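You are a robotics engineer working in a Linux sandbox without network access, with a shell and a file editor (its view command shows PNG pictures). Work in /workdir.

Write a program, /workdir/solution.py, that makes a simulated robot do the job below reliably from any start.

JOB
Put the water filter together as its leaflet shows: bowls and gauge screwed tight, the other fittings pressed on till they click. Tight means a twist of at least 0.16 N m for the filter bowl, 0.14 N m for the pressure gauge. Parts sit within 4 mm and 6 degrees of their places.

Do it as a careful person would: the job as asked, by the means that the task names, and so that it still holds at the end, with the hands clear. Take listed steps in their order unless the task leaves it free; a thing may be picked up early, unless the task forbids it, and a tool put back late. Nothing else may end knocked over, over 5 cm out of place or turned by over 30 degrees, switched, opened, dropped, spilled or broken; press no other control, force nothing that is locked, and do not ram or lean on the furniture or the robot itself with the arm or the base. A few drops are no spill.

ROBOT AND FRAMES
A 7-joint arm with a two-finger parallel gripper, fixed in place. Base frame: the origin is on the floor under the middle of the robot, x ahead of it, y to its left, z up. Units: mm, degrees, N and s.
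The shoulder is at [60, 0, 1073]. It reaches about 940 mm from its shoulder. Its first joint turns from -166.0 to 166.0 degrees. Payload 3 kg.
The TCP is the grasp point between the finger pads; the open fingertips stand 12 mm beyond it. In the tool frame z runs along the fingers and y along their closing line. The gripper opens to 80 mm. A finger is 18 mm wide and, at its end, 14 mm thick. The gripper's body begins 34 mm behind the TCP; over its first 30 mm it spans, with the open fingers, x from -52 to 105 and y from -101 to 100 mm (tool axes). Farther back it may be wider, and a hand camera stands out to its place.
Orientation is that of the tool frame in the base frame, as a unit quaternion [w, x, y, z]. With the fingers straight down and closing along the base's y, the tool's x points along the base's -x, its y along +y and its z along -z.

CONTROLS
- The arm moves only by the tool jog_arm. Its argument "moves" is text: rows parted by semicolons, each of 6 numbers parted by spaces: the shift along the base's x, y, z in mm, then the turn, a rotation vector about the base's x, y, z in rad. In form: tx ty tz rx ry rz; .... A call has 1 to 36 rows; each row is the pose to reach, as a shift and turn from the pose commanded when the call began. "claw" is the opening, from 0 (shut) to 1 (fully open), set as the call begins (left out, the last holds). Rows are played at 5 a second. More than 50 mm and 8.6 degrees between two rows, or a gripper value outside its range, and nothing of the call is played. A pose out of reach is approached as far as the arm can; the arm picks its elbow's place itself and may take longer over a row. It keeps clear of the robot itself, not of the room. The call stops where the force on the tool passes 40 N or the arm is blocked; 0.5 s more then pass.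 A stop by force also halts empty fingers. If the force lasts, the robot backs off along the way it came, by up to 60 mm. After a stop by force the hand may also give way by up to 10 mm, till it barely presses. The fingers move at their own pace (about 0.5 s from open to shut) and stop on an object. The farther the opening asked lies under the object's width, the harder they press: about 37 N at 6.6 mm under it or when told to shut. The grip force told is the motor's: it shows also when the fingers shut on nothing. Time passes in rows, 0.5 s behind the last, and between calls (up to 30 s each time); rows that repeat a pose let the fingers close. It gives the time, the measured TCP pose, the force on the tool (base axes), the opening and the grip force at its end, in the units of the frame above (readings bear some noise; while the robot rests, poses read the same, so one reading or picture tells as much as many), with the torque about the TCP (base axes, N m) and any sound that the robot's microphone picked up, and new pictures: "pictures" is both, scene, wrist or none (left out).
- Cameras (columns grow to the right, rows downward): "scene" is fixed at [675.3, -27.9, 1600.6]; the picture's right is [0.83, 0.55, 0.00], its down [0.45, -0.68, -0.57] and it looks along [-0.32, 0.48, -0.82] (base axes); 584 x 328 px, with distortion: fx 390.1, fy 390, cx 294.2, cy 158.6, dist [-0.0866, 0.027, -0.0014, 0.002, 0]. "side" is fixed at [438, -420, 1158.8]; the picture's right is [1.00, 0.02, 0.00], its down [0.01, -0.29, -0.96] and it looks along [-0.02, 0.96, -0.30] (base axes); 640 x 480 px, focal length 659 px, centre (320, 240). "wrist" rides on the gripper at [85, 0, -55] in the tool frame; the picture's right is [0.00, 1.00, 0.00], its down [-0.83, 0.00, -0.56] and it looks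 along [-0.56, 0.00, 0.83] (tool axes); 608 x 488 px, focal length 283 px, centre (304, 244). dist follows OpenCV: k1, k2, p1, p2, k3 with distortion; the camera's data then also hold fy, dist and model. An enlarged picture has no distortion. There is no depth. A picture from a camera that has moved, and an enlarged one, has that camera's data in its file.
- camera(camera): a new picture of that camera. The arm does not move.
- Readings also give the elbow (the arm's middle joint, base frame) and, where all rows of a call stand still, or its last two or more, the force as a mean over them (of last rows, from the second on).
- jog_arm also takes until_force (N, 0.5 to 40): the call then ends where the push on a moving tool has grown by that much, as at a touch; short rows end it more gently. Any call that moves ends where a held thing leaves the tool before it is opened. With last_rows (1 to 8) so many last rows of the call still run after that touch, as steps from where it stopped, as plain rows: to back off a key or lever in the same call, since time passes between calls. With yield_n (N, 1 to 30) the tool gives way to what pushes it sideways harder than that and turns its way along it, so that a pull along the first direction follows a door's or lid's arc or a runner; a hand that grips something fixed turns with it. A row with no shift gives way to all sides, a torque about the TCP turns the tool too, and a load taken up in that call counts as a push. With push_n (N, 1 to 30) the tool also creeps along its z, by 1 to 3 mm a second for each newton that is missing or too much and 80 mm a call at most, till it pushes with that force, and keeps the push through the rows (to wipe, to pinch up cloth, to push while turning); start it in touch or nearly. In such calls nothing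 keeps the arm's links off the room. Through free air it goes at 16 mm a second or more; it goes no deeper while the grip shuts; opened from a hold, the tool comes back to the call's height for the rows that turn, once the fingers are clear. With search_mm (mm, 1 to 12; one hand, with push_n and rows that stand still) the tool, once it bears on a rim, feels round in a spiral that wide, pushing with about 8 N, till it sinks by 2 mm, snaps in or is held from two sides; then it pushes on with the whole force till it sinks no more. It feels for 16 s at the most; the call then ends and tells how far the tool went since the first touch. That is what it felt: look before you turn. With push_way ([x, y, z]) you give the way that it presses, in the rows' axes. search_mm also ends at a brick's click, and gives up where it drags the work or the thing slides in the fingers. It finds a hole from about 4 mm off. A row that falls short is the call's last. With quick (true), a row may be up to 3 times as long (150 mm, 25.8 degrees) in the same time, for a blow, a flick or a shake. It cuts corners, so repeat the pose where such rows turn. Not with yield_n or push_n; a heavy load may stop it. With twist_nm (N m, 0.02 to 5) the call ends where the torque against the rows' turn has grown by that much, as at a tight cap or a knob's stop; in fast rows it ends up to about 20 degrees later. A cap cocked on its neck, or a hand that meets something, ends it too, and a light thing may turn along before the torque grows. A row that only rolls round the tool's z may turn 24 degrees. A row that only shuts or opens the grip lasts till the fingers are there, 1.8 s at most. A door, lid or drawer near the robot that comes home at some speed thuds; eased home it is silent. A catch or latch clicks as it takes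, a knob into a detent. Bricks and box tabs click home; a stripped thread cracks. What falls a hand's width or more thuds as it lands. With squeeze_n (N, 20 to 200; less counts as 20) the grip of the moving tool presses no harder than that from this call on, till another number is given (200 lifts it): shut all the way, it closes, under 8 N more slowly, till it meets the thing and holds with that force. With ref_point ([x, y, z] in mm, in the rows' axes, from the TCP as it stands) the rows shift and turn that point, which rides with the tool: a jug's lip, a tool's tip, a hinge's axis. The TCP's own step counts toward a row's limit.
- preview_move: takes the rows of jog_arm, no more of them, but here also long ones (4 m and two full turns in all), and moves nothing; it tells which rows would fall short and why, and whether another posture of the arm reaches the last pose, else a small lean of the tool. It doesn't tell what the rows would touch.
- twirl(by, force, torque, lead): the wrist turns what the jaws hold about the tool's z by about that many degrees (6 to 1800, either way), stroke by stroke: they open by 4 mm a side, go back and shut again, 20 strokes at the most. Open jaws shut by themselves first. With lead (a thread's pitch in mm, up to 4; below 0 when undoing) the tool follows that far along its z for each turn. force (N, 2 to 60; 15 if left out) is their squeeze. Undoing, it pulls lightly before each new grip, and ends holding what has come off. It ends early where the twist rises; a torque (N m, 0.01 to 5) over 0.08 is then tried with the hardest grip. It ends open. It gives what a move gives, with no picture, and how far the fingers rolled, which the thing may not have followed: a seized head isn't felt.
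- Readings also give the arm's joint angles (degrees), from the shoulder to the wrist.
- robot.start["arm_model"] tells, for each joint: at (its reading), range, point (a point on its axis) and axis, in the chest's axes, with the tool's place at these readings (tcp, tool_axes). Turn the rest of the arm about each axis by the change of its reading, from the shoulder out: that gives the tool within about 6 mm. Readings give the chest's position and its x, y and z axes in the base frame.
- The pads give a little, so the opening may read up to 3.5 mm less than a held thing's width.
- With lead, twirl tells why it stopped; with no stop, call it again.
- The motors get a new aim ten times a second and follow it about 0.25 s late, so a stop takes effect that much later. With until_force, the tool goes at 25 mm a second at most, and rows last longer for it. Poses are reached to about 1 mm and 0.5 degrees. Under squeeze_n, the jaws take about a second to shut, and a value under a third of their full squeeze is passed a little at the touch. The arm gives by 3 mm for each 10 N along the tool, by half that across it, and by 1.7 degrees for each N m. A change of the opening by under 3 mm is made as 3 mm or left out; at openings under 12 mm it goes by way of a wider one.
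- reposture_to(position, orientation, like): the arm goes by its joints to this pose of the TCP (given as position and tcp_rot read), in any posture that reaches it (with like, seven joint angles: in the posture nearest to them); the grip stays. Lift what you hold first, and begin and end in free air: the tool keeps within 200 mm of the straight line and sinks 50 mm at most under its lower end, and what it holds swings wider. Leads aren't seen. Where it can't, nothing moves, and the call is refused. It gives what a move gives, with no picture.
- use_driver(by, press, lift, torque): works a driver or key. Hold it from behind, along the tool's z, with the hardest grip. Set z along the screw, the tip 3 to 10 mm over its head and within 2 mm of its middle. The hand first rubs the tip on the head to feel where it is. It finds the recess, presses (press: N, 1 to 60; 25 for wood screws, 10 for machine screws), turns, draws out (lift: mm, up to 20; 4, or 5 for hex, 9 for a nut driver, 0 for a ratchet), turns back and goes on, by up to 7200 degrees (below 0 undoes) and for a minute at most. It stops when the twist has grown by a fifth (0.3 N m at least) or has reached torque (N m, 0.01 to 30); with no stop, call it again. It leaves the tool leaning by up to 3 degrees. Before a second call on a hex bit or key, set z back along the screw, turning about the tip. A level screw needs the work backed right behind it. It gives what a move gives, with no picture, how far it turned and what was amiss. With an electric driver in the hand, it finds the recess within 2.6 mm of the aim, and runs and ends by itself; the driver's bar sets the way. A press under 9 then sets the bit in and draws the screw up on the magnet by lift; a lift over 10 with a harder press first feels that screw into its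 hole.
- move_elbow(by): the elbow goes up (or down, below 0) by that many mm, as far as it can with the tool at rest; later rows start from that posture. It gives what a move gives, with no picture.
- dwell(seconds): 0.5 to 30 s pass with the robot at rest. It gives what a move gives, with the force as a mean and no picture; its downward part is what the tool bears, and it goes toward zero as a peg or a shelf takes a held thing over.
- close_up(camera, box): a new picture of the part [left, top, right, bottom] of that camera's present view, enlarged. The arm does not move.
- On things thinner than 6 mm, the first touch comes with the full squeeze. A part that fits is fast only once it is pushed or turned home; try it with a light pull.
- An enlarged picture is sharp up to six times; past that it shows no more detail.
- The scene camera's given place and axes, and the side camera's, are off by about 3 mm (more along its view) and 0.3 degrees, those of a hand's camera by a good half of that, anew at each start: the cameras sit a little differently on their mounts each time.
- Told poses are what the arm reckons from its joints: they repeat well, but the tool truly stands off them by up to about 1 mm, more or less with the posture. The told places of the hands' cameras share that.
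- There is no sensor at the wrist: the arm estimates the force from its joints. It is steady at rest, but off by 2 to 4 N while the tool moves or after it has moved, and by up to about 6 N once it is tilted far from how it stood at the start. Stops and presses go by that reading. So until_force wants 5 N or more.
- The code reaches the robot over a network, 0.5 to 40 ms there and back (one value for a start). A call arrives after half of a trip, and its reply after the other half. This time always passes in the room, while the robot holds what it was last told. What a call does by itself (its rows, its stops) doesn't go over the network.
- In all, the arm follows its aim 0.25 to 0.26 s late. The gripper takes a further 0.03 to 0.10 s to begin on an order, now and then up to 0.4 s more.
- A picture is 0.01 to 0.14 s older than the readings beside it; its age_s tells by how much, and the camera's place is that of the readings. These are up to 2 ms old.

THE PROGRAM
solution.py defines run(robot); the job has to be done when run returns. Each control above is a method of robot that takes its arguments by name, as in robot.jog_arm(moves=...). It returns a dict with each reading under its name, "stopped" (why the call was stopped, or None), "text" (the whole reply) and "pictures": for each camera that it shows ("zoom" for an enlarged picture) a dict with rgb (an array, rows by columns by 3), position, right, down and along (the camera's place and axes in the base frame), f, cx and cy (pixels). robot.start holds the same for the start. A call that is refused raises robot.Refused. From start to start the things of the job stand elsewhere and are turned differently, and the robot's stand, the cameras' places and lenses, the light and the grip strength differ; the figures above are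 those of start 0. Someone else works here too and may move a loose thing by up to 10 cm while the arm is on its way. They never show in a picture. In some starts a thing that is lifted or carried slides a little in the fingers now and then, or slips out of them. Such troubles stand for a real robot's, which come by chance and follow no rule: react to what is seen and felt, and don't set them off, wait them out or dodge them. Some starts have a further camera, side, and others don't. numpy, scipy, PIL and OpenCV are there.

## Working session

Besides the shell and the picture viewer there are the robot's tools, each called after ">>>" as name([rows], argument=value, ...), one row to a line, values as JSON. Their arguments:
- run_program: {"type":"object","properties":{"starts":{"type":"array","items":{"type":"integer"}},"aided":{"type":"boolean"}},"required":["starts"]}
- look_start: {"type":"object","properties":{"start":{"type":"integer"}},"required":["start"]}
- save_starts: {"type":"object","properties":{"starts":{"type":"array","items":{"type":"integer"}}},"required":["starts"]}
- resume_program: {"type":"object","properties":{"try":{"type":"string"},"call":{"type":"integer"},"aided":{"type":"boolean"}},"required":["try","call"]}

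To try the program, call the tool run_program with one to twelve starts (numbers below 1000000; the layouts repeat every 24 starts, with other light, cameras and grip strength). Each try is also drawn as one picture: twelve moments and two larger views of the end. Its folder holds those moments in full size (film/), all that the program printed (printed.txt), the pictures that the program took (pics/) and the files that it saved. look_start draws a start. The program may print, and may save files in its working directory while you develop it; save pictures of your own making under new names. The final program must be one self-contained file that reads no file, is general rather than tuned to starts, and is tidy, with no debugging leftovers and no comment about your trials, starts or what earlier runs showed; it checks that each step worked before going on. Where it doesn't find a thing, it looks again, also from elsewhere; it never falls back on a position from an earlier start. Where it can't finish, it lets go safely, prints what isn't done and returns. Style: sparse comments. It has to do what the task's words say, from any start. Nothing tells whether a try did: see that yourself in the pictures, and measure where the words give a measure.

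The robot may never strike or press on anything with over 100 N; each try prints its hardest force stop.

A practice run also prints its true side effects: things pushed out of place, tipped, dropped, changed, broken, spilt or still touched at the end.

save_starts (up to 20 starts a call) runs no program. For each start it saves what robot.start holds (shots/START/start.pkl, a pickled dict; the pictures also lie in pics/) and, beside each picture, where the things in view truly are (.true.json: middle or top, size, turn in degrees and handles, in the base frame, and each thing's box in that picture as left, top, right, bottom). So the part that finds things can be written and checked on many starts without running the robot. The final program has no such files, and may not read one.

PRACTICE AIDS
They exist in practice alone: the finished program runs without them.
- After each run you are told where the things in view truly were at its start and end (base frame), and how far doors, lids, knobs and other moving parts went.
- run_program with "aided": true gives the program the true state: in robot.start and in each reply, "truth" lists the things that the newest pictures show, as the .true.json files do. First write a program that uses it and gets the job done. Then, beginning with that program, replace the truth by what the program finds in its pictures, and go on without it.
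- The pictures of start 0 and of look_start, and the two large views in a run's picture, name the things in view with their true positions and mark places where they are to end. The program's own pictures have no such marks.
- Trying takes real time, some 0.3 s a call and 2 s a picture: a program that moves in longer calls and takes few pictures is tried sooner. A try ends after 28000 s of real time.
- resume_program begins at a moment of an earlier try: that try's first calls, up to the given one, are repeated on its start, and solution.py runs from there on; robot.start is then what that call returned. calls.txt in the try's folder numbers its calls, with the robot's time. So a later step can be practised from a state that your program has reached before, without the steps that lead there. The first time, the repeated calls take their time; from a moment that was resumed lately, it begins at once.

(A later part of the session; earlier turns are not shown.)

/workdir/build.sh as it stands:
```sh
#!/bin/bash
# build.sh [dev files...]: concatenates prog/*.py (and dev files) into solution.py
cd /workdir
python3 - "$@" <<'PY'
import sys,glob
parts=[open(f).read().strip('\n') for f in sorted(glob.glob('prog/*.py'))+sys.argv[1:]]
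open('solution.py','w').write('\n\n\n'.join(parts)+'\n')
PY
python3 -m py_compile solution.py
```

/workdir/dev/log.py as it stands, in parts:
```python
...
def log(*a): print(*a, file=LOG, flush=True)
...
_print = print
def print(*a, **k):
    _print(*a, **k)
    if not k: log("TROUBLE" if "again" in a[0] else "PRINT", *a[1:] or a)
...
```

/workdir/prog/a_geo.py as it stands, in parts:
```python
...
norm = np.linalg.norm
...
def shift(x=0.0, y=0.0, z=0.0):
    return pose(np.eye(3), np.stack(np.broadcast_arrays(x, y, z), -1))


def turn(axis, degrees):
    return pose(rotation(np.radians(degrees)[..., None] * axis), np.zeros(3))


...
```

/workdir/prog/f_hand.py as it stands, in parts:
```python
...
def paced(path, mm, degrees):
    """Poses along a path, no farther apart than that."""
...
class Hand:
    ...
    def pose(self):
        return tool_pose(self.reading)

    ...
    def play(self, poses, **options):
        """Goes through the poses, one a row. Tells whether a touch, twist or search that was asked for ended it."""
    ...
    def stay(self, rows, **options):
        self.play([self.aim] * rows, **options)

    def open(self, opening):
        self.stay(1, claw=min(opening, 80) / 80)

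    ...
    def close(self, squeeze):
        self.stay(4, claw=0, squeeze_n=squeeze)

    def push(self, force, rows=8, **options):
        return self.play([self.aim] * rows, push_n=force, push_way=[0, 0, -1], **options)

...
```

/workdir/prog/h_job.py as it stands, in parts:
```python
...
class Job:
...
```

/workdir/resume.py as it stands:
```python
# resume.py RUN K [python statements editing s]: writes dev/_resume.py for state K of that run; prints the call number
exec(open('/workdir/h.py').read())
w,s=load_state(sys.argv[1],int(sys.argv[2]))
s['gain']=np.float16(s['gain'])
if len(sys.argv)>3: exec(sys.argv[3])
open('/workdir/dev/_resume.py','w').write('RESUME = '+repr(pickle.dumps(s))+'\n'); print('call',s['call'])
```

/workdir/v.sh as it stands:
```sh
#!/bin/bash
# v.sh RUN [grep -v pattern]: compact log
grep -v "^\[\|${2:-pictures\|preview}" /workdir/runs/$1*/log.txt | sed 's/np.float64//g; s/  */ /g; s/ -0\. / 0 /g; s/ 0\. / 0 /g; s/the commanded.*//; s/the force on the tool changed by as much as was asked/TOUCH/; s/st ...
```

```bash
cd /workdir; W=200 ./v.sh 048_start106 | awk '/#18[0-9] /{p=1} /#225 /{p=0} p' | cut -c1-170; grep -l "" runs/*/log.txt | while read f; do n=$(grep -c "n11 {}" $f); [ $n -gt 0 ] && grep -B1 -A1 "n11 {}" $f | grep -A2 "claw" | head -0; done; python3 - <<'E'
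import glob,re
for f in sorted(glob.glob('/workdir/runs/0[2-4]*/log.txt')):
    L=[l for l in open(f) if l.startswith('    #')]
    for i in range(2,len(L)-2):
        if " n11 {} " in L[i] and "n1 {'claw'" in L[i-1] and "n1 {'claw'" in L[i-2]:
            print(f.split('/')[3]); 
            for l in L[i-2:i+3]: print('   ',re.sub(r' t[\d.]+| q\[.*','',l.strip())[:120])
E
```

```text
 #181 n23 {} p[413.9 430.2 1029.3] F[-0.6 -1.0 -1.8] w55.5 g50 q[14 24 33 97 13 89 -137] 
 base None score 0.67 share 0.01 moved [0. 0 0.] 0.0 err [-0.1 -1.6 0 ] tilt 0.0/0 yaw 46.7/47.0
 #183 n24 {uf: 8} p[413.3 430.1 908.9] F[-0.5 -0.7 -1.1] w55.5 g49 q[17 33 30 102 10 76 -140] 
 base None score 0.35 share 0.05 moved [0. 0 0.] 0.0 err [-0.1 -1.6 0 ] tilt 0.0/0 yaw 46.7/47.0
 in hand: err [ 1.1 -0.9 1.6] tilt 0.1/0 yaw -178.4/-5.0
 #185 n7 {uf: 6} p[414.3 430.1 893.7] F[0.5 -0.3 0.4] w55.5 g50 q[17 34 29 102 10 75 -140] row 7: TOUCH; 
 #186 n1 {claw: 0.84} p[413.4 430.2 893.6] F[0.5 -0.6 0.1] w66.6 g0 q[17 34 29 103 10 75 -140] 
 #187 n3 {} p[413.5 430.0 954.0] F[-1.1 -1.7 -0.2] w66.6 g0 q[16 29 31 101 11 81 -139] 
screw filter bowl
 #188 n1 {claw: 0.84} p[413.4 430.1 953.8] F[-1.2 -1.5 -0.3] w66.6 g0 q[16 29 31 101 11 81 -139] 
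 #190 n15 {} p[411.9 430.8 952.3] F[0.3 0.3 -1.1] w66.6 g0 q[32 11 19 124 -5 46 -45] 
 base True score 0.77 share 0.43 moved [-2.2 0 -0. ] 0.4 err [-1.3 -0.6 0 ] tilt 0.0/0 yaw 47.0/47.0
 #192 n13 {uf: 8} p[409.8 430.4 892.2] F[1.8 0.6 -1.4] w66.6 g0 q[33 17 18 126 -8 38 -43] 
 #193 n4 {claw: 0 squeeze_n: 25} p[411.1 430.5 892.4] F[4.1 0.5 -1.5] w55.5 g25 q[33 17 18 126 -9 38 -42] 
 #194 n14 {twist_nm: 0.45} p[411.9 429.7 891.3] F[6.0 1.0 0.0] w55.5 g25 q[47 16 4 126 -2 38 58] 
 #195 n1 {claw: 0.84} p[411.2 430.9 890.9] F[0.6 3.7 -1.9] w66.3 g0 q[47 17 4 126 -3 38 58] 
 #196 n15 {} p[408.1 429.3 892.1] F[-5.1 -4.9 2.4] w66.0 g0 q[32 17 19 127 -10 37 -41] 
 #197 n4 {claw: 0 squeeze_n: 25} p[411.0 429.7 892.5] F[1.7 -1.0 0.4] w55.5 g24 q[31 17 20 126 -10 37 -42] 
 #198 n14 {twist_nm: 0.45} p[411.9 428.9 891.3] F[-2.6 -6.9 7.1] w55.5 g24 q[46 17 5 126 -3 38 58] 
 #199 n1 {claw: 0.84} p[411.6 429.6 891.1] F[0.7 1.8 -1.9] w66.3 g0 q[46 17 5 126 -3 38 58] 
 #200 n14 {} p[409.4 428.1 892.1] F[-14.7 -14.5 11.4] w65.1 g0 q[30 17 21 127 -10 37 -42] 
 #201 n4 {claw: 0 squeeze_n: 25} p[412.4 429.6 892.2] F[-4.7 -6.5 8.3] w55.5 g24 q[30 17 21 126 -10 38 -42] 
 #202 n14 {twist_nm: 0.45} p[413.7 428.6 891.2] F[-4.9 -13.9 16.6] w55.5 g24 q[45 17 5 126 -3 38 58] 
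 #203 n1 {claw: 0.84} p[413.4 429.4 891.3] F[1.2 2.8 -1.8] w66.3 g0 q[45 17 5 126 -3 38 58] 
 #204 n14 {} p[412.1 431.6 892.3] F[-11.9 -10.6 16.4] w65.4 g0 q[29 18 22 126 -11 38 -41] 
 #205 n4 {claw: 0 squeeze_n: 25} p[415.2 432.5 892.4] F[-3.4 -6.6 13.8] w55.5 g24 q[28 18 22 125 -11 38 -41] 
 #206 n14 {twist_nm: 0.45} p[416.3 431.3 891.1] F[5.6 -0.9 21.6] w55.5 g24 q[44 17 6 125 -4 38 58] 
 #207 n1 {claw: 0.84} p[416.2 432.2 890.9] F[1.9 3.5 -2.0] w66.3 g0 q[45 17 6 125 -4 38 58] 
 #208 n14 {} p[409.6 428.0 891.6] F[-2.5 -4.2 1.5] w66.3 g0 q[29 17 22 127 -12 36 -34] row 14: the force on the tool passed its limit at 41 N (the readings are from after
TROUBLE row 14: the force on the tool passed its limit at 41 N (the readings are from after the stop); 
 #209 n3 {} p[409.7 428.0 891.8] F[-4.1 -3.7 2.7] w66.0 g0 q[29 17 22 127 -12 37 -34] 
 #210 n1 {claw: 0.95} p[408.0 427.7 891.8] F[-2.8 -1.3 0.3] w75.3 g0 q[29 17 22 127 -12 37 -34] 
 #211 n9 {} p[410.8 428.9 1059.5] F[0.1 -0.5 -1.3] w75.6 g0 q[26 2 25 119 -1 59 -42] heard: thud thud thud
 #212 n1 {position: [410.7999999999999 428.8999999999999 1110.0] like: [50.71053731253475 -0.5161422395053467 0.0 113.33061057444071 -0.02317598264804174 67.1143490416751
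survey
 #214 n17 {} p[377.7 405.1 1097.5] F[1.0 -0.7 -0.3] w75.6 g0 q[37 -19 15 147 -15 20 -150] 
 base False score 0.06 share 0.53 moved [0. 0 0.] 0.0 err [37.7 23.4 0 ] tilt 0.0/0 yaw 47.0/40.0
 #217 n7 {} p[208.6 513.7 1097.5] F[1.8 -1.8 -1.2] w75.6 g0 q[52 -16 22 143 -12 20 -152] 
 #220 n13 {} p[508.8 262.5 1098.7] F[0.8 0.5 -1.3] w75.6 g0 q[24 -18 6 146 -21 20 -146] 
 #223 n7 {} p[324.2 334.8 1099.1] F[1.9 -1.1 -0.3] w75.6 g0 q[44 -37 10 161 -11 23 -153] 
 missing [] leaflets 1
screw filter bowl
028_start63
    #508 n1 {'claw': 0.72} p[340.2, 558.3, 778.3] F[-5.8, 1.4, -0.5] Tz0.21 w56.9 q3 -1.3
    #509 n1 {'claw': 0.65} p[342.1, 557.0, 778.6] F[-3.1, 0.9, -0.1] Tz0.23 w51.6 q3 -1.3
    #510 n11 {} p[340.9, 558.4, 778.9] F[0.7, -0.4, -0.7] Tz0.25 w51.8 q3 -0.8
    #511 n1 {'claw': 0.72} p[340.4, 558.7, 779.1] F[-2.0, -0.3, 0.3] Tz0.25 w56.6 q3 -0.9
    #512 n3 {} p[341.4, 558.2, 829.2] F[0.3, 0.3, -2.4] Tz0.15 w56.9 q3 6.2
028_start63
    #528 n1 {'claw': 0.72} p[341.9, 557.1, 778.7] F[-6.5, 2.9, 2.0] Tz0.13 w56.4 q3 143.8
    #529 n1 {'claw': 0.65} p[343.5, 555.8, 778.7] F[-4.9, 0.8, 1.8] Tz0.1 w52.1 q3 144.0
    #530 n11 {} p[341.2, 557.7, 778.5] F[0.0, 1.1, -0.4] Tz0.2 w52.6 q3 141.9
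    #531 n1 {'claw': 0.72} p[341.1, 557.9, 778.7] F[-0.3, 0.5, -0.1] Tz0.22 w57.6 q3 141.9
    #532 n3 {} p[341.4, 557.3, 828.5] F[-1.2, 0.1, -1.0] Tz0.26 w57.6 q3 135.0
028_start63
    #565 n1 {'claw': 0.72} p[343.6, 554.7, 779.6] F[-5.4, 1.8, -0.7] Tz0.22 w56.9 q3 -8.3
    #566 n1 {'claw': 0.65} p[345.8, 553.5, 779.6] F[-4.0, 0.6, -0.3] Tz0.28 w51.6 q3 -8.3
    #567 n11 {} p[345.3, 554.3, 779.0] F[-0.6, 0.2, 0.0] Tz0.25 w51.8 q3 -7.4
    #568 n1 {'claw': 0.72} p[344.0, 554.8, 779.3] F[-3.5, 0.9, 0.4] Tz0.27 w56.4 q3 -8.5
    #569 n3 {} p[344.9, 554.1, 828.6] F[-0.4, -0.6, -2.7] Tz0.29 w56.9 q3 -3.5
028_start67
    #120 n1 {'claw': 0.84} p[404.3, 628.4, 892.2] F[-4.5, -1.7, -0.3] Tz0.01 w66.6 q3 -6.7
    #121 n1 {'claw': 0.78} p[405.0, 628.3, 891.9] F[-3.4, -0.6, -1.0] Tz-0.02 w61.5 q3 -6.7
    #122 n11 {} p[405.1, 628.3, 892.0] F[-4.0, 1.1, -0.4] Tz-0.05 w61.5 q3 -6.3
    #123 n1 {'claw': 0.84} p[403.8, 628.3, 892.0] F[-5.4, 0.4, 0.4] Tz0.03 w67.0 q3 -6.3
    #124 n3 {} p[406.8, 627.9, 951.6] F[0.4, -0.5, -2.5] Tz-0.01 w67.3 q3 -5.8
030_start72
    #501 n1 {'claw': 0.5} p[424.5, 502.9, 787.4] F[3.7, -1.6, 0.2] Tz0.33 w39.7 q3 8.0
    #502 n1 {'claw': 0.44} p[424.5, 502.8, 787.4] F[3.8, -1.6, 0.2] Tz0.33 w34.8 q3 8.0
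    #503 n11 {} p[424.8, 503.3, 787.1] F[1.1, -1.2, -0.7] Tz0.07 w34.8 q3 8.4
    #504 n1 {'claw': 0.5} p[424.8, 503.3, 787.1] F[1.1, -1.2, -0.7] Tz0.08 w39.7 q3 8.4
    #505 n3 {} p[424.0, 502.8, 847.2] F[0.9, -1.6, -1.1] Tz0.09 w39.7 q3 13.9
030_start72
    #679 n1 {'claw': 0.63} p[503.1, 438.3, 941.5] F[3.1, -3.2, 0.9] Tz0.21 w50.4 q3 43.6
    #680 n1 {'claw': 0.57} p[503.1, 438.3, 941.5] F[3.2, -3.2, 1.0] Tz0.2 w45.4 q3 43.6
    #681 n11 {} p[502.7, 438.1, 942.0] F[0.3, -1.2, -1.3] Tz0.15 w45.4 q3 45.6
    #682 n1 {'claw': 0.63} p[502.6, 438.1, 942.1] F[0.3, -1.1, -1.2] Tz0.16 w50.4 q3 45.6
    #683 n3 {} p[502.3, 438.4, 947.7] F[0.6, 0.2, -2.7] Tz0.01 w50.4 q3 46.0
030_start73
    #150 n1 {'claw': 0.6} p[705.2, -13.8, 870.9] F[4.1, -0.6, -1.7] Tz0.1 w47.8 q3 54.8
    #151 n1 {'claw': 0.54} p[705.2, -13.8, 870.9] F[4.0, -0.5, -1.6] Tz0.08 w42.8 q3 54.8
    #152 n11 {} p[705.7, -13.4, 868.6] F[2.9, -0.8, -1.3] Tz-0.08 w42.8 q3 54.5
    #153 n1 {'claw': 0.6} p[705.7, -13.5, 868.6] F[2.9, -0.8, -1.3] Tz-0.09 w47.8 q3 54.5
    #154 n3 {} p[705.6, -13.7, 928.6] F[3.7, -0.9, -2.1] Tz-0.1 w47.8 q3 56.5
030_start73
    #317 n1 {'claw': 0.84} p[704.6, -12.3, 892.6] F[4.2, -2.1, -1.3] Tz-0.05 w66.8 q3 45.1
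    #318 n1 {'claw': 0.78} p[704.6, -12.3, 892.6] F[4.2, -2.0, -1.2] Tz-0.06 w61.8 q3 45.1
    #319 n11 {} p[705.0, -12.5, 893.5] F[3.4, -1.5, -1.8] Tz-0.06 w61.8 q3 45.0
    #320 n1 {'claw': 0.84} p[705.0, -12.5, 893.0] F[3.2, -2.1, -1.9] Tz-0.11 w66.8 q3 45.0
    #321 n3 {} p[704.8, -12.3, 953.2] F[3.3, -2.0, -2.1] Tz-0.04 w66.8 q3 46.7
030_start78
    #187 n1 {'claw': 0.84} p[514.8, 376.6, 891.7] F[-0.5, -4.1, 1.3] Tz-0.16 w66.6 q3 35.5
    #188 n1 {'claw': 0.78} p[514.8, 376.6, 891.8] F[-0.6, -4.0, 1.4] Tz-0.14 w61.6 q3 35.6
    #189 n11 {} p[514.6, 376.9, 892.7] F[1.1, -5.5, 1.4] Tz-0.33 w61.6 q3 35.6
    #190 n1 {'claw': 0.84} p[514.6, 376.9, 892.7] F[1.0, -5.4, 1.4] Tz-0.33 w66.6 q3 35.6
    #191 n3 {} p[514.3, 376.0, 952.5] F[-1.7, -3.9, 0.0] Tz-0.26 w66.6 q3 36.9
030_start78
    #227 n1 {'claw': np.float64(0.84)} p[513.0, 377.2, 884.1] F[0.6, -4.4, 0.1] Tz-0.01 w67.0 q3 23.4
    #228 n1 {'claw': np.float64(0.78)} p[513.0, 377.3, 884.2] F[0.4, -4.4, 0.1] Tz-0.01 w61.9 q3 23.4
    #229 n11 {} p[512.3, 377.2, 884.5] F[-0.5, -3.2, 1.4] Tz-0.1 w61.9 q3 23.5
    #230 n1 {'claw': np.float64(0.84)} p[512.4, 377.2, 884.5] F[-0.4, -3.3, 1.4] Tz-0.12 w67.0 q3 23.5
    #231 n3 {} p[512.9, 376.8, 944.6] F[0.0, -2.9, 0.2] Tz-0.11 w67.0 q3 25.7
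030_start78
    #285 n1 {'claw': np.float64(0.84)} p[452.1, 436.9, 883.7] F[-1.5, -4.7, 2.6] Tz0.04 w67.3 q3 14.4
    #286 n1 {'claw': np.float64(0.78)} p[452.1, 437.0, 883.8] F[-1.5, -4.6, 2.6] Tz0.04 w62.3 q3 14.4
    #287 n11 {} p[452.3, 437.2, 884.2] F[-0.4, -5.7, 1.1] Tz-0.14 w62.3 q3 14.5
    #288 n1 {'claw': np.float64(0.84)} p[452.3, 437.2, 884.2] F[-0.4, -5.7, 1.1] Tz-0.14 w67.3 q3 14.5
    #289 n17 {} p[451.2, 436.8, 885.0] F[0.0, -1.8, 1.9] Tz0.05 w67.3 q3 26.2
030_start78
    #293 n1 {'claw': np.float64(0.84)} p[451.7, 436.6, 883.5] F[-0.9, -4.3, 2.2] Tz-0.06 w67.7 q3 13.7
    #294 n1 {'claw': np.float64(0.78)} p[451.7, 436.6, 883.6] F[-1.0, -4.3, 2.0] Tz-0.04 w62.6 q3 13.7
    #295 n11 {} p[451.9, 436.9, 883.7] F[-0.5, -3.8, 0.9] Tz-0.03 w62.6 q3 13.8
    #296 n1 {'claw': np.float64(0.84)} p[451.8, 436.9, 883.8] F[-0.5, -3.9, 0.9] Tz-0.01 w67.7 q3 13.8
    #297 n16 {} p[451.9, 435.8, 884.7] F[0.1, -2.6, -0.6] Tz0.03 w67.7 q3 27.3
030_start78
    #361 n1 {'claw': np.float64(0.84)} p[571.7, 315.3, 884.5] F[2.8, -3.9, 1.5] Tz-0.03 w66.6 q3 42.4
    #362 n1 {'claw': np.float64(0.78)} p[571.7, 315.2, 884.6] F[2.7, -4.0, 1.6] Tz-0.03 w61.6 q3 42.4
    #363 n11 {} p[571.4, 315.6, 884.9] F[0.1, -2.4, 0.1] Tz0.12 w61.6 q3 42.5
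    #364 n1 {'claw': np.float64(0.84)} p[571.4, 315.6, 884.8] F[0.1, -2.3, 0.1] Tz0.13 w66.6 q3 42.5
    #365 n16 {} p[571.7, 315.8, 884.4] F[1.8, -3.3, 0.1] Tz-0.09 w66.6 q3 59.2
030_start78
    #433 n1 {'claw': np.float64(0.5)} p[425.2, 363.7, 789.0] F[0.4, -4.1, 4.0] Tz0.01 w39.6 q3 -11.8
    #434 n1 {'claw': np.float64(0.44)} p[425.2, 363.7, 789.0] F[0.4, -4.1, 4.0] Tz0.02 w35.6 q3 -11.8
    #435 n11 {} p[424.8, 364.2, 788.6] F[-1.1, -1.7, 1.7] Tz0.21 w35.6 q3 -11.6
    #436 n1 {'claw': np.float64(0.5)} p[424.8, 364.2, 788.6] F[-1.1, -1.8, 1.7] Tz0.2 w39.6 q3 -11.6
    #437 n5 {} p[425.8, 363.3, 789.8] F[0.7, -2.9, 2.4] Tz-0.04 w39.6 q3 9.9
030_start78
    #533 n1 {'claw': np.float64(0.5)} p[426.7, 364.0, 782.4] F[-0.5, -4.2, 2.0] Tz0.14 w40.0 q3 10.7
    #534 n1 {'claw': np.float64(0.44)} p[426.7, 364.0, 782.4] F[-0.5, -4.2, 2.1] Tz0.14 w34.9 q3 10.7
    #535 n11 {} p[426.4, 363.7, 781.7] F[0.6, -1.4, 2.0] Tz0.0 w34.9 q3 13.0
    #536 n1 {'claw': np.float64(0.5)} p[426.3, 363.7, 781.7] F[0.6, -1.4, 2.1] Tz-0.02 w40.0 q3 12.9
    #537 n5 {} p[427.0, 363.8, 782.6] F[-0.6, -2.4, 2.2] Tz0.04 w40.0 q3 29.1
030_start78
    #573 n1 {'claw': 0.4} p[462.2, 325.9, 780.7] F[2.5, -3.5, 2.7] Tz0.19 w32.0 q3 32.3
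    #574 n1 {'claw': 0.34} p[462.2, 325.9, 780.7] F[2.5, -3.5, 2.6] Tz0.19 w27.0 q3 32.3
    #575 n11 {} p[463.1, 325.6, 781.4] F[-0.8, -3.2, 0.9] Tz-0.02 w27.0 q3 32.0
    #576 n1 {'claw': 0.4} p[463.1, 325.6, 781.4] F[-0.8, -3.2, 1.0] Tz-0.03 w32.0 q3 32.0
    #577 n3 {} p[462.7, 325.6, 841.0] F[0.1, -3.3, 0.6] Tz0.02 w32.0 q3 29.7
030_start78
    #625 n1 {'claw': 0.6} p[281.0, 498.4, 760.7] F[-0.4, -4.5, 1.1] Tz-0.12 w47.9 q3 33.7
    #626 n1 {'claw': 0.54} p[280.9, 498.4, 760.7] F[-0.4, -4.5, 1.1] Tz-0.11 w42.8 q3 33.7
    #627 n11 {} p[281.4, 499.2, 761.4] F[-0.5, -6.1, 2.7] Tz-0.28 w42.8 q3 33.8
    #628 n1 {'claw': 0.6} p[281.6, 499.2, 760.1] F[0.5, -6.2, 2.8] Tz-0.35 w47.9 q3 33.8
    #629 n3 {} p[281.9, 498.7, 820.2] F[-0.3, -5.3, 3.1] Tz-0.16 w47.9 q3 37.2
030_start78
    #668 n1 {'claw': 0.26} p[540.7, 248.5, 889.5] F[-0.3, -4.2, 2.4] Tz0.26 w20.2 q3 -11.3
    #669 n1 {'claw': 0.19} p[540.7, 248.5, 889.5] F[-0.3, -4.3, 2.5] Tz0.24 w15.1 q3 -11.3
    #670 n11 {} p[540.4, 249.5, 889.9] F[0.4, -4.2, 1.3] Tz0.0 w15.1 q3 -11.2
    #671 n1 {'claw': 0.26} p[540.4, 249.6, 889.9] F[0.3, -4.0, 1.2] Tz0.0 w20.2 q3 -11.2
    #672 n3 {} p[540.2, 249.1, 949.8] F[1.4, -4.8, 2.7] Tz-0.04 w20.2 q3 -11.8
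030_start78
    #674 n1 {'claw': 0.38} p[540.3, 249.1, 949.8] F[0.8, -4.5, 2.7] Tz-0.02 w29.9 q3 -11.8
    #675 n1 {'claw': 0.32} p[540.2, 249.1, 949.8] F[0.7, -4.4, 2.8] Tz-0.02 w24.8 q3 -11.8
    #676 n11 {} p[540.7, 249.6, 949.6] F[1.0, -3.9, 1.2] Tz0.03 w24.8 q3 -11.6
    #677 n1 {'claw': 0.38} p[540.1, 249.4, 949.5] F[0.6, -4.0, 1.0] Tz0.05 w29.9 q3 -11.6
    #678 n3 {} p[540.4, 249.2, 1010.0] F[0.3, -5.9, 1.2] Tz0.06 w29.9 q3 -11.4
035_start83
    #87 n1 {'claw': 0.5} p[537.7, 494.9, 796.6] F[-2.1, 3.7, -0.9] Tz0.04 w39.8 g0
    #88 n1 {'claw': 0.44} p[537.7, 494.9, 796.6] F[-2.2, 3.6, -1.0] Tz0.04 w34.7 g0
    #89 n11 {} p[538.1, 494.6, 796.8] F[-1.7, 1.2, 0.4] Tz-0.02 w34.7 g0
    #90 n1 {'claw': 0.5} p[538.1, 494.6, 796.8] F[-1.8, 1.1, 0.4] Tz-0.03 w39.8 g0
    #91 n3 {} p[537.2, 494.6, 856.2] F[-1.1, -0.8, -1.6] Tz-0.1 w39.8 g0
035_start83
    #391 n1 {'claw': np.float64(0.84)} p[477.2, 555.1, 889.7] F[-4.0, 2.7, 0.7] Tz0.05 w67.2 g0
    #392 n1 {'claw': np.float64(0.78)} p[477.2, 555.1, 889.7] F[-3.9, 2.6, 0.6] Tz0.07 w62.2 g0
    #393 n11 {} p[477.5, 555.1, 889.7] F[-0.5, 2.0, 0.5] Tz0.1 w62.2 g0
    #394 n1 {'claw': np.float64(0.84)} p[477.5, 555.1, 889.9] F[-0.5, 1.9, 0.5] Tz0.1 w67.2 g0
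    #395 n16 {} p[476.8, 555.4, 890.8] F[-2.3, 1.8, 0.1] Tz-0.03 w67.2 g0
035_start83
    #478 n1 {'claw': np.float64(0.84)} p[414.9, 613.6, 888.3] F[-2.3, 3.6, 0.6] Tz0.12 w67.5 g0
    #479 n1 {'claw': np.float64(0.78)} p[414.9, 613.7, 888.3] F[-2.1, 3.7, 0.7] Tz0.11 w62.6 g0
    #480 n11 {} p[416.1, 614.0, 887.7] F[-3.1, 2.6, 0.4] Tz0.17 w62.6 g0
    #481 n1 {'claw': np.float64(0.84)} p[416.1, 614.0, 887.7] F[-3.2, 2.5, 0.4] Tz0.16 w67.5 g0
    #482 n16 {} p[415.7, 612.8, 888.2] F[-1.0, 0.8, -0.2] Tz-0.03 w67.5 g0
035_start83
    #552 n1 {'claw': np.float64(0.84)} p[537.3, 495.7, 890.9] F[-2.2, 3.5, -1.6] Tz0.09 w67.5 g0
    #553 n1 {'claw': np.float64(0.78)} p[537.3, 495.7, 890.9] F[-2.1, 3.5, -1.7] Tz0.1 w61.4 g0
    #554 n11 {} p[535.9, 493.8, 889.9] F[-1.2, 2.3, 0.8] Tz0.04 w61.4 g0
    #555 n1 {'claw': np.float64(0.84)} p[535.9, 493.8, 889.9] F[-1.5, 2.3, 0.9] Tz0.04 w67.5 g0
    #556 n15 {} p[536.0, 494.2, 890.9] F[-1.4, 2.9, 2.0] Tz-0.02 w67.5 g0
035_start83
    #699 n1 {'claw': np.float64(0.5)} p[388.8, 541.6, 781.9] F[-4.3, 1.3, -2.3] Tz-0.27 w39.8 g0
    #700 n1 {'claw': np.float64(0.44)} p[388.5, 542.8, 782.1] F[-3.3, 0.6, -2.0] Tz-0.25 w34.7 g0
    #701 n11 {} p[388.4, 542.3, 782.5] F[-2.6, 2.1, -2.2] Tz-0.18 w34.7 g0
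    #702 n1 {'claw': np.float64(0.5)} p[388.5, 542.0, 782.4] F[-2.5, 2.4, -1.8] Tz-0.19 w39.8 g0
    #703 n5 {} p[387.8, 541.5, 782.6] F[-1.9, 0.2, -1.7] Tz-0.28 w39.8 g0
039_start103
    #17 n1 {'claw': 1.0} p[369.4, 389.0, 1098.8] F[5.2, -0.2, -1.5] Tz0.12 w80.2 g0
    #18 n1 {'claw': 1.0} p[369.4, 389.0, 1098.8] F[5.2, -0.2, -1.5] Tz0.12 w80.2 g0
    #19 n11 {} p[369.4, 389.0, 1099.6] F[1.4, -0.1, -0.7] Tz0.0 w80.2 g0
    #20 n1 {'claw': 1.0} p[369.4, 389.0, 1099.5] F[1.3, 0.0, -0.8] Tz0.0 w80.2 g0
    #21 n1 {'position': [369.3625130773254, 388.95568454446664, 1110.0], 'like': [51.540922692404514, -10.327391347837274, 0
044_start103
    #264 n1 {'claw': 0.84} p[574.6, 462.9, 897.3] F[-2.1, -4.2, -0.5] Tz-0.33 w66.9 g0
    #265 n1 {'claw': 0.78} p[574.7, 462.9, 897.3] F[-1.3, -3.5, -0.1] Tz-0.36 w61.6 g0
    #266 n11 {} p[574.6, 463.2, 897.3] F[-2.7, -5.2, -1.3] Tz-0.61 w61.6 g0
    #267 n1 {'claw': 0.84} p[574.6, 463.2, 897.3] F[-2.7, -5.1, -1.3] Tz-0.59 w66.9 g0
    #268 n3 {} p[574.5, 463.4, 957.3] F[-2.6, -3.7, -0.7] Tz-0.46 w66.9 g0
044_start209
    #162 n1 {'claw': 0.84} p[225.1, 587.0, 854.3] F[0.7, 4.7, 4.9] Tz-0.57 w66.6 g0
    #163 n1 {'claw': 0.78} p[225.1, 587.0, 854.4] F[0.8, 4.6, 4.9] Tz-0.56 w61.5 g0
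    #164 n11 {} p[224.7, 586.5, 854.6] F[0.8, 4.7, 4.0] Tz-0.71 w61.5 g0
    #165 n1 {'claw': 0.84} p[224.7, 586.5, 854.6] F[0.8, 4.6, 3.9] Tz-0.71 w66.6 g0
    #166 n3 {} p[225.0, 586.7, 914.3] F[1.9, 4.9, 4.6] Tz-0.71 w66.6 g0
044_start218
    #207 n1 {'claw': 0.84} p[591.6, -87.3, 848.9] F[-4.0, -3.2, 2.5] Tz0.1 w66.6 g0
    #208 n1 {'claw': 0.78} p[591.6, -87.4, 848.8] F[-3.9, -3.3, 2.5] Tz0.09 w61.6 g0
    #209 n11 {} p[591.0, -87.3, 849.3] F[-2.6, -3.6, 1.9] Tz-0.1 w61.6 g0
    #210 n1 {'claw': 0.84} p[591.0, -87.4, 849.3] F[-2.7, -3.7, 2.0] Tz-0.09 w66.6 g0
    #211 n3 {} p[590.7, -87.5, 909.1] F[-2.4, -3.5, 1.3] Tz-0.1 w66.6 g0
044_start227
    #437 n1 {'claw': 0.5} p[396.6, 545.2, 784.3] F[3.5, -2.2, 0.1] Tz0.06 w39.8 g0
    #438 n1 {'claw': 0.44} p[396.6, 545.2, 784.3] F[3.4, -2.2, 0.1] Tz0.06 w35.0 g0
    #439 n11 {} p[394.4, 546.8, 783.9] F[0.3, -1.3, 1.7] Tz0.01 w35.0 g0
    #440 n1 {'claw': 0.5} p[394.4, 546.8, 783.9] F[0.3, -1.3, 1.7] Tz0.03 w39.8 g0
    #441 n8 {} p[395.5, 545.7, 783.7] F[1.7, 0.2, 1.9] Tz-0.08 w39.8 g0
048_start110
    #233 n1 {'claw': 0.84} p[726.9, 60.2, 898.2] F[-3.8, 1.7, 0.8] Tz-0.26 w67.5 g0
    #234 n1 {'claw': 0.78} p[726.9, 60.1, 898.2] F[-3.8, 1.6, 0.8] Tz-0.26 w61.5 g0
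    #235 n11 {} p[726.6, 59.8, 898.3] F[-4.1, 1.2, 0.9] Tz-0.25 w61.5 g0
    #236 n1 {'claw': 0.84} p[726.6, 59.8, 898.3] F[-4.4, 1.2, 0.6] Tz-0.27 w67.5 g0
    #237 n3 {} p[726.7, 60.4, 958.3] F[-4.2, 1.6, -1.5] Tz-0.3 w67.5 g0
048_start118
    #635 n1 {'claw': 0.26} p[539.7, 402.0, 903.8] F[-0.6, 4.8, -0.1] Tz0.22 w20.2 g0
    #636 n1 {'claw': 0.19} p[539.7, 402.0, 903.9] F[-0.5, 4.8, -0.1] Tz0.22 w15.1 g0
    #637 n11 {} p[539.6, 402.3, 903.8] F[-0.6, 1.1, -0.6] Tz0.25 w15.1 g0
    #638 n1 {'claw': 0.26} p[539.6, 402.3, 903.8] F[-0.7, 1.1, -0.5] Tz0.25 w20.2 g0
    #639 n3 {} p[539.1, 402.7, 963.8] F[-1.4, 1.9, 0.0] Tz-0.11 w20.2 g0
048_start211
    #237 n1 {'claw': 0.84} p[169.9, 568.3, 850.6] F[-1.3, 5.2, -0.6] Tz-0.37 w66.9 g0
    #238 n1 {'claw': 0.78} p[169.9, 568.3, 850.6] F[-1.3, 5.0, -0.5] Tz-0.35 w61.8 g0
    #239 n11 {} p[170.2, 568.3, 850.5] F[-0.9, 6.3, 0.4] Tz-0.47 w61.8 g0
    #240 n1 {'claw': 0.84} p[170.2, 568.3, 850.6] F[-0.9, 6.4, 0.5] Tz-0.48 w66.9 g0
    #241 n3 {} p[170.3, 567.6, 910.5] F[-1.9, 4.3, -1.3] Tz-0.38 w66.9 g0
048_start211
    #354 n1 {'claw': 0.5} p[321.2, 612.8, 785.5] F[1.0, 4.4, 0.2] Tz-0.29 w40.1 g0
    #355 n1 {'claw': 0.44} p[321.2, 612.8, 785.5] F[1.0, 4.5, 0.2] Tz-0.3 w35.0 g0
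    #356 n11 {} p[321.8, 613.1, 785.6] F[0.9, 3.0, 1.8] Tz-0.16 w35.0 g0
    #357 n1 {'claw': 0.5} p[321.9, 613.0, 785.5] F[1.0, 3.1, 1.7] Tz-0.16 w40.1 g0
    #358 n8 {} p[322.6, 611.5, 785.6] F[1.8, 1.5, 2.8] Tz-0.16 w40.1 g0
048_start211
    #365 n1 {'claw': 0.5} p[321.7, 612.9, 784.9] F[4.0, 3.3, 2.0] Tz-0.22 w39.9 g0
    #366 n1 {'claw': 0.44} p[321.7, 612.9, 784.8] F[3.8, 3.4, 2.1] Tz-0.22 w35.0 g0
    #367 n11 {} p[321.5, 612.9, 784.5] F[-0.6, 3.1, 2.6] Tz-0.22 w35.0 g0
    #368 n1 {'claw': 0.5} p[321.5, 612.9, 784.5] F[-0.6, 3.0, 2.8] Tz-0.22 w39.9 g0
    #369 n8 {} p[321.1, 611.6, 784.6] F[1.2, 2.5, 2.5] Tz-0.11 w39.9 g0
048_start211
    #396 n1 {'claw': 0.5} p[321.6, 612.3, 782.2] F[1.5, 3.8, 1.5] Tz-0.27 w39.7 g0
    #397 n1 {'claw': 0.44} p[321.5, 612.3, 782.3] F[1.7, 3.9, 1.6] Tz-0.28 w34.8 g0
    #398 n11 {} p[321.4, 612.5, 782.3] F[3.0, 1.1, 2.8] Tz-0.17 w34.8 g0
    #399 n1 {'claw': 0.5} p[321.4, 612.5, 782.3] F[2.9, 1.0, 2.9] Tz-0.16 w39.7 g0
    #400 n8 {} p[322.6, 611.3, 782.3] F[3.2, 2.7, 2.2] Tz-0.06 w39.7 g0
```

```bash
cd /workdir && python3 resume.py 048_start106 28 && cat > dev/x.py <<'E'
def bowl(h):
    h.stay(2, pictures="wrist")
    t = min((t for t in h.reading["truth"] if "bowl" in t["name"]), key=lambda t: norm(np.array(t["centre"][:2]) - h.pose[:2, 3]))
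    return np.array(t["centre"]), t["yaw"], t["tilt"]
def say(h, name): _print(name, "p", h.pose[:3, 3], "F", h.reading["ft_force"], "T", (np.array(h.reading["wrist_torque"]) @ h.pose[:3, :3]).round(2).tolist(), "w", h.width, "bowl", *bowl(h))
def test(h, home):
    a = bowl(h); h.play(list(home @ turn(Z, [-5, -10, -15, -15]))); b = bowl(h); F = h.reading["ft_force"]
    h.play(list(home @ turn(Z, [-10, -5, 0, 0])))
    _print("   TEST turned", b[1] - a[1], "F", F); return abs(b[1] - a[1]) < 3
def run(robot):
    job = Job(robot); h = job.hand; home = h.aim
    say(h, "start")
    for force in (15, 30):
        h.open(62)
        h.play(paced([home, shift(z=-12) @ home], 1.5, 2), until_force=force); say(h, "down")
        h.open(74); say(h, "opened")
        h.open(67)
        h.play(paced([h.aim, home], 3, 2)); say(h, "up")
        if test(h, home): return
    for a in (8, 15):
        h.play(paced([home, home @ turn(Y, a), home @ turn(Y, -a), home], 5, 3)); say(h, f"twist {a}")
        if test(h, home): return
E
./build.sh dev/log.py dev/_resume.py dev/x.py
```

```text
call 187
```

>>> resume_program(try="048_start106", call=195, aided=true)

```text
start 106: the program ran to its end; ended at 488 s after 37 calls; force stops 0; side effects: none; picture: runs/055_start106/film.png
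truly, at the start (base frame, mm): filter base middle [492.0, 476.0, 770.0], turned 47.0 degrees; cartridge seal middle [322.0, 641.0, 736.0], turned 65.0 degrees; sediment cartridge middle [143.0, 542.0, 777.0], turned -172.0 degrees; cartridge seal middle [480.0, 715.0, 736.0], turned -171.0 degrees; carbon cartridge middle [413.0, 773.0, 777.0], turned 147.0 degrees; cartridge seal middle [504.0, 317.0, 736.0], turned 36.0 degrees; ceramic cartridge middle [337.0, 749.0, 777.0], turned 20.0 degrees; filter bowl middle [758.0, 430.0, 758.0], turned -179.0 degrees; filter bowl middle [637.0, 440.0, 758.0], turned 46.0 degrees; filter bowl middle [613.0, 235.0, 758.0], turned 92.0 degrees; inlet elbow middle [361.0, 579.0, 740.0], turned 180.0 degrees; pressure gauge middle [281.0, 508.0, 744.0], turned -99.0 degrees; drain cap middle [411.0, 223.0, 740.0], turned 115.0 degrees; tap knob middle [663.0, 298.0, 742.0], turned 169.0 degrees; filter spout middle [489.0, 240.0, 815.0], turned -45.0 degrees; spout holder middle [486.0, 242.0, 743.0], turned -45.0 degrees
truly, at the end (base frame, mm): filter base middle [485.0, 474.0, 770.0], turned 48.0 degrees; cartridge seal middle [408.0, 429.0, 784.0], turned 52.0 degrees; sediment cartridge middle [408.0, 429.0, 837.0], turned -125.0 degrees; cartridge seal middle [465.0, 491.0, 784.0], turned -109.0 degrees; carbon cartridge middle [465.0, 492.0, 837.0], turned -121.0 degrees; cartridge seal middle [522.0, 555.0, 784.0], turned -130.0 degrees; ceramic cartridge middle [522.0, 555.0, 837.0], turned -21.0 degrees; filter bowl middle [758.0, 430.0, 758.0], turned -179.0 degrees; filter bowl middle [408.0, 429.0, 835.0], turned -110.0 degrees; filter bowl middle [465.0, 492.0, 828.0], turned -41.0 degrees; inlet elbow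 middle [361.0, 579.0, 740.0], turned 180.0 degrees; pressure gauge middle [281.0, 508.0, 744.0], turned -99.0 degrees; drain cap middle [411.0, 223.0, 740.0], turned 115.0 degrees; tap knob middle [663.0, 298.0, 742.0], turned 169.0 degrees; filter spout middle [489.0, 240.0, 815.0], turned -45.0 degrees; spout holder middle [486.0, 242.0, 743.0], turned -45.0 degrees
start p [411.1 430.8 891. ] F [0.6, 3.7, -1.9] T [0.24, -0.01, -0.14] w 66.3 bowl [410. 426. 835.] -110.0 0
down p [411.  429.1 891. ] F [1.6, -2.6, -0.1] T [0.3, 0.07, -0.02] w 62.4 bowl [410. 426. 835.] -110.0 0
opened p [410.9 430.3 890.9] F [1.9, 1.6, -2.2] T [0.3, -0.22, -0.02] w 73.5 bowl [409. 422. 835.] -110.0 0
up p [410.3 427.7 891.3] F [-0.7, -7.0, -0.2] T [0.26, -0.23, -0.1] w 66.6 bowl [408. 423. 835.] -111.0 0
   TEST turned 16.0 F [-10.8, -7.0, 2.0]
down p [412.9 430.9 890.7] F [-6.5, -8.9, 24.3] T [0.78, -0.02, 0.07] w 63.0 bowl [411. 428. 835.] -111.0 0
opened p [412.6 431.7 890.2] F [1.3, 1.5, -2.2] T [-0.19, 0.11, -0.06] w 74.1 bowl [410. 424. 835.] -111.0 0
up p [412.4 429.4 890.9] F [-1.7, -9.4, 23.7] T [0.76, -0.07, -0.03] w 68.4 bowl [410. 424. 835.] -110.0 0
   TEST turned 15.0 F [-4.3, -13.0, 25.3]
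twist 8 p [410.2 433.9 891. ] F [1.7, -2.5, 23.5] T [0.94, 0.12, 0.03] w 67.8 bowl [408. 429. 835.] -110.0 0
   TEST turned 15.0 F [-3.3, 2.4, 22.7]
twist 15 p [412.1 425.  878.6] F [1.8, -0.4, -1.4] T [-0.14, 0.21, -0.0] w 67.5 bowl [408. 429. 835.] -110.0 0
   TEST turned 0.0 F [0.9, -0.2, -0.7]
```

```bash
cd /workdir && python3 - <<'E'
s=open('dev/x.py').read()
s=s[:s.index('    for force in (15, 30)')]+'''    for a in (10, -10, 15, -15, 20, -20):
        h.play(paced([home, home @ turn(Y, a)], 5, 3)); say(h, f"twist {a}")
        h.play(paced([h.aim, home], 5, 3))
        if test(h, home): return
'''
open('dev/x.py','w').write(s)
E
./build.sh dev/log.py dev/_resume.py dev/x.py
```

```text
(no output)
```

>>> resume_program(try="048_start106", call=195, aided=true)

```text
start 106: the program crashed; ended at 456 s after 13 calls; force stops 1, the hardest at 40 N; side effects: wf bowl1 is still touched; picture: runs/056_start106/film.png
truly, at the start (base frame, mm): filter base middle [492.0, 476.0, 770.0], turned 47.0 degrees; cartridge seal middle [322.0, 641.0, 736.0], turned 65.0 degrees; sediment cartridge middle [143.0, 542.0, 777.0], turned -172.0 degrees; cartridge seal middle [480.0, 715.0, 736.0], turned -171.0 degrees; carbon cartridge middle [413.0, 773.0, 777.0], turned 147.0 degrees; cartridge seal middle [504.0, 317.0, 736.0], turned 36.0 degrees; ceramic cartridge middle [337.0, 749.0, 777.0], turned 20.0 degrees; filter bowl middle [758.0, 430.0, 758.0], turned -179.0 degrees; filter bowl middle [637.0, 440.0, 758.0], turned 46.0 degrees; filter bowl middle [613.0, 235.0, 758.0], turned 92.0 degrees; inlet elbow middle [361.0, 579.0, 740.0], turned 180.0 degrees; pressure gauge middle [281.0, 508.0, 744.0], turned -99.0 degrees;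 drain cap middle [411.0, 223.0, 740.0], turned 115.0 degrees; tap knob middle [663.0, 298.0, 742.0], turned 169.0 degrees; filter spout middle [489.0, 240.0, 815.0], turned -45.0 degrees; spout holder middle [486.0, 242.0, 743.0], turned -45.0 degrees
truly, at the end (base frame, mm): filter base middle [485.0, 471.0, 770.0], turned 51.0 degrees; cartridge seal middle [410.0, 421.0, 784.0], turned 55.0 degrees; sediment cartridge middle [411.0, 422.0, 838.0], turned -122.0 degrees; cartridge seal middle [464.0, 487.0, 784.0], turned -106.0 degrees; carbon cartridge middle [464.0, 487.0, 838.0], turned -118.0 degrees; cartridge seal middle [519.0, 553.0, 784.0], turned -127.0 degrees; ceramic cartridge middle [519.0, 552.0, 838.0], turned -20.0 degrees; filter bowl middle [758.0, 430.0, 758.0], turned -179.0 degrees; filter bowl middle [411.0, 422.0, 836.0], turned -95.0 degrees; filter bowl middle [465.0, 487.0, 829.0], turned -38.0 degrees; inlet elbow middle [361.0, 579.0, 740.0], turned 180.0 degrees; pressure gauge middle [281.0, 508.0, 744.0], turned -99.0 degrees; drain cap middle [411.0, 223.0, 740.0], turned 115.0 degrees; filter spout middle [489.0, 240.0, 815.0], turned -45.0 degrees; spout holder middle [486.0, 242.0, 743.0], turned -45.0 degrees; jar lid middle [173.0, 683.0, 738.0], turned 45.0 degrees
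start p [411.1 430.8 891. ] F [0.6, 3.7, -1.9] T [0.24, -0.01, -0.14] w 66.3 bowl [410. 426. 835.] -110.0 0
twist 10 p [414.7 431.9 895.5] F [9.5, -1.4, 3.1] T [0.19, -3.41, -0.03] w 66.6 bowl [411. 430. 840.] -111.0 3
   TEST turned 16.0 F [-1.9, 8.1, 12.6]
twist -10 p [404.2 433.9 891. ] F [-10.5, 15.9, 20.0] T [0.69, 2.57, -0.07] w 65.1 bowl [403. 431. 836.] -110.0 1
Traceback (most recent call last):
  File "solution.py", line 1894, in run
    if test(h, home): return
       ~~~~^^^^^^^^^
  File "solution.py", line 1885, in test
    a = bowl(h); h.play(list(home @ turn(Z, [-5, -10, -15, -15]))); b = bowl(h); F = h.reading["ft_force"]
                 ~~~~~~^^^^^^^^^^^^^^^^^^^^^^^^^^^^^^^^^^^^^^^^^^^
  File "solution.py", line 1055, in play
    raise Trouble(stopped)
<run_path>.Trouble: stopped in row 4: the force on the tool passed its limit at 40 N (the readings are from after the stop); the commanded pose is now the measured one
```

```bash
cd /workdir && python3 - <<'E'
s=open('dev/x.py').read()
s=s[:s.index('    for a in (10, -10')]+'''    h.open(67); say(h, "opened"); test(h, home)
'''
open('dev/x.py','w').write(s)
E
./build.sh dev/log.py dev/_resume.py dev/x.py; sed -n '192,196p' runs/048_start106/calls.txt | cut -c1-700; ls runs | head -60 | tr '\n' ' '
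```

```text
192 435.4 s jog_arm
193 437.5 s jog_arm
194 440.9 s jog_arm
195 442.0 s jog_arm
196 445.5 s jog_arm
003_start0 004_start1 005_start0 006_start0 007_start0 007_start2 008_start0 008_start14 008_start17 009_start0 010_start24 010_start25 010_start26 010_start27 010_start28 010_start29 010_start30 010_start31 010_start32 010_start33 010_start34 010_start35 011_start27 012_start27 013_start27 014_start27 015_start27 016_start32 017_start36 018_start37 018_start38 018_start39 018_start40 018_start41 018_start42 018_start43 018_start44 018_start45 018_start46 018_start47 019_start0 020_start0 021_start0 021_start3 021_start5 022_start49 022_start51 022_start52 022_start54 022_start55 022_start56 022_start57 022_start58 022_start59 022_start60 023_start57 024_start59 025_start59 026_start59 027_start51 
```

>>> resume_program(try="048_start106", call=193, aided=true)

```text
start 106: the program ran to its end; ended at 445 s after 7 calls; force stops 0; side effects: wf bowl1 is still touched; picture: runs/057_start106/film.png
truly, at the start (base frame, mm): filter base middle [492.0, 476.0, 770.0], turned 47.0 degrees; cartridge seal middle [322.0, 641.0, 736.0], turned 65.0 degrees; sediment cartridge middle [143.0, 542.0, 777.0], turned -172.0 degrees; cartridge seal middle [480.0, 715.0, 736.0], turned -171.0 degrees; carbon cartridge middle [413.0, 773.0, 777.0], turned 147.0 degrees; cartridge seal middle [504.0, 317.0, 736.0], turned 36.0 degrees; ceramic cartridge middle [337.0, 749.0, 777.0], turned 20.0 degrees; filter bowl middle [758.0, 430.0, 758.0], turned -179.0 degrees; filter bowl middle [637.0, 440.0, 758.0], turned 46.0 degrees; filter bowl middle [613.0, 235.0, 758.0], turned 92.0 degrees; inlet elbow middle [361.0, 579.0, 740.0],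 turned 180.0 degrees; pressure gauge middle [281.0, 508.0, 744.0], turned -99.0 degrees; drain cap middle [411.0, 223.0, 740.0], turned 115.0 degrees; tap knob middle [663.0, 298.0, 742.0], turned 169.0 degrees; filter spout middle [489.0, 240.0, 815.0], turned -45.0 degrees; spout holder middle [486.0, 242.0, 743.0], turned -45.0 degrees
truly, at the end (base frame, mm): filter base middle [486.0, 488.0, 770.0], turned 54.0 degrees; cartridge seal middle [415.0, 434.0, 784.0], turned 58.0 degrees; sediment cartridge middle [416.0, 435.0, 837.0], turned -118.0 degrees; cartridge seal middle [465.0, 503.0, 784.0], turned -103.0 degrees; carbon cartridge middle [464.0, 503.0, 837.0], turned -114.0 degrees; cartridge seal middle [515.0, 572.0, 784.0], turned -124.0 degrees; ceramic cartridge middle [515.0, 572.0, 837.0], turned -16.0 degrees; filter bowl middle [758.0, 430.0, 758.0], turned -179.0 degrees; filter bowl middle [415.0, 434.0, 836.0], turned -4.0 degrees; filter bowl middle [465.0, 503.0, 828.0], turned -35.0 degrees; inlet elbow middle [361.0, 579.0, 740.0], turned 180.0 degrees; pressure gauge middle [281.0, 508.0, 744.0], turned -99.0 degrees; drain cap middle [411.0, 223.0, 740.0], turned 115.0 degrees; tap knob middle [663.0, 298.0, 742.0], turned 169.0 degrees; filter spout middle [489.0, 240.0, 815.0], turned -45.0 degrees; spout holder middle [486.0, 242.0, 743.0], turned -45.0 degrees
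start p [410.9 430.4 892.4] F [4.1, 0.5, -1.5] T [-0.19, 0.09, -0.0] w 55.5 bowl [411. 431. 836.] -5.0 0
opened p [407.8 429.5 892.3] F [-5.5, -2.9, 1.1] T [0.3, -0.24, 0.0] w 66.0 bowl [413. 430. 836.] -5.0 0
   TEST turned 13.0 F [7.2, -2.7, -1.2]
```

```bash
cd /workdir && python3 - <<'E'
s=open('dev/x.py').read()
s=s[:s.index('def test(')]+'''
def caught(h, home):
    a = bowl(h); h.play(list(home @ turn(Z, [-4, -8, -8]))); b = bowl(h); F = norm(h.reading["ft_force"][:2])
    h.play(list(home @ turn(Z, [-4, 0, 0])))
    return abs(b[1] - a[1]) > 3, F
def free(h, home):
    for k, a in enumerate((15, -15, 20, -20)):
        with suppress(Trouble):
            h.push(22, rows=10)
            h.play(list(h.aim @ turn(Y, np.r_[np.linspace(0, a, 8), np.linspace(a, 0, 5)])))
        z = h.pose[2, 3] - home[2, 3]
        h.stay(2, push_n=1, push_way=[0, 0, -1])
        h.aim = h.pose if False else h.aim
        with suppress(Trouble): h.play(paced([h.aim, home], 3, 3))
        c = caught(h, home)
        _print("  free", a, "sank", round(z, 1), c, bowl(h))
        if not c[0]: return True
def run(robot):
    job = Job(robot); h = job.hand; home = h.aim; rng = np.random.default_rng(1)
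    c0 = bowl(h)[0]; out = []
    for i in range(30):
        c = bowl(h)[0]
        T = shift(*(c - c0)[:2]) @ home @ shift(*rng.uniform(-0.5, 0.5, 2) * (i > 0))
        h.play([T, T]); h.close(25); w = h.width; h.open(67); F = norm(h.reading["ft_force"][:2])
        got = caught(h, T); out.append(f"{w}/{F:.0f}/{got[1]:.0f}" + "!" * got[0])
        if got[0]:
            _print("trial", i)
            break
    _print(*out)
'''
open('dev/x.py','w').write(s)
E
./build.sh dev/log.py dev/_resume.py dev/x.py
```

```text
(no output)
```

>>> resume_program(try="048_start106", call=192, aided=true)

```text
start 106: the program ran to its end; ended at 445 s after 9 calls; force stops 0; side effects: wf bowl1 is still touched; picture: runs/058_start106/film.png
truly, at the start (base frame, mm): filter base middle [492.0, 476.0, 770.0], turned 47.0 degrees; cartridge seal middle [322.0, 641.0, 736.0], turned 65.0 degrees; sediment cartridge middle [143.0, 542.0, 777.0], turned -172.0 degrees; cartridge seal middle [480.0, 715.0, 736.0], turned -171.0 degrees; carbon cartridge middle [413.0, 773.0, 777.0], turned 147.0 degrees; cartridge seal middle [504.0, 317.0, 736.0], turned 36.0 degrees; ceramic cartridge middle [337.0, 749.0, 777.0], turned 20.0 degrees; filter bowl middle [758.0, 430.0, 758.0], turned -179.0 degrees; filter bowl middle [637.0, 440.0, 758.0], turned 46.0 degrees; filter bowl middle [613.0, 235.0, 758.0], turned 92.0 degrees; inlet elbow middle [361.0, 579.0, 740.0], turned 180.0 degrees; pressure gauge middle [281.0, 508.0, 744.0], turned -99.0 degrees; drain cap middle [411.0, 223.0, 740.0], turned 115.0 degrees; tap knob middle [663.0, 298.0, 742.0], turned 169.0 degrees; filter spout middle [489.0, 240.0, 815.0], turned -45.0 degrees; spout holder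 middle [486.0, 242.0, 743.0], turned -45.0 degrees
truly, at the end (base frame, mm): filter base middle [490.0, 478.0, 770.0], turned 47.0 degrees; cartridge seal middle [413.0, 433.0, 784.0], turned 51.0 degrees; sediment cartridge middle [413.0, 434.0, 837.0], turned -126.0 degrees; cartridge seal middle [471.0, 495.0, 784.0], turned -110.0 degrees; carbon cartridge middle [470.0, 495.0, 837.0], turned -121.0 degrees; cartridge seal middle [529.0, 558.0, 784.0], turned -131.0 degrees; ceramic cartridge middle [529.0, 557.0, 837.0], turned -23.0 degrees; filter bowl middle [758.0, 430.0, 758.0], turned -179.0 degrees; filter bowl middle [413.0, 434.0, 836.0], turned -4.0 degrees; filter bowl middle [471.0, 496.0, 828.0], turned -42.0 degrees; inlet elbow middle [361.0, 579.0, 740.0], turned 180.0 degrees; pressure gauge middle [281.0, 508.0, 744.0], turned -99.0 degrees; drain cap middle [411.0, 223.0, 740.0], turned 115.0 degrees; tap knob middle [663.0, 298.0, 742.0], turned 169.0 degrees; filter spout middle [489.0, 240.0, 815.0], turned -45.0 degrees; spout holder middle [486.0, 242.0, 743.0], turned -45.0 degrees
trial 0
55.5/6/14!
```

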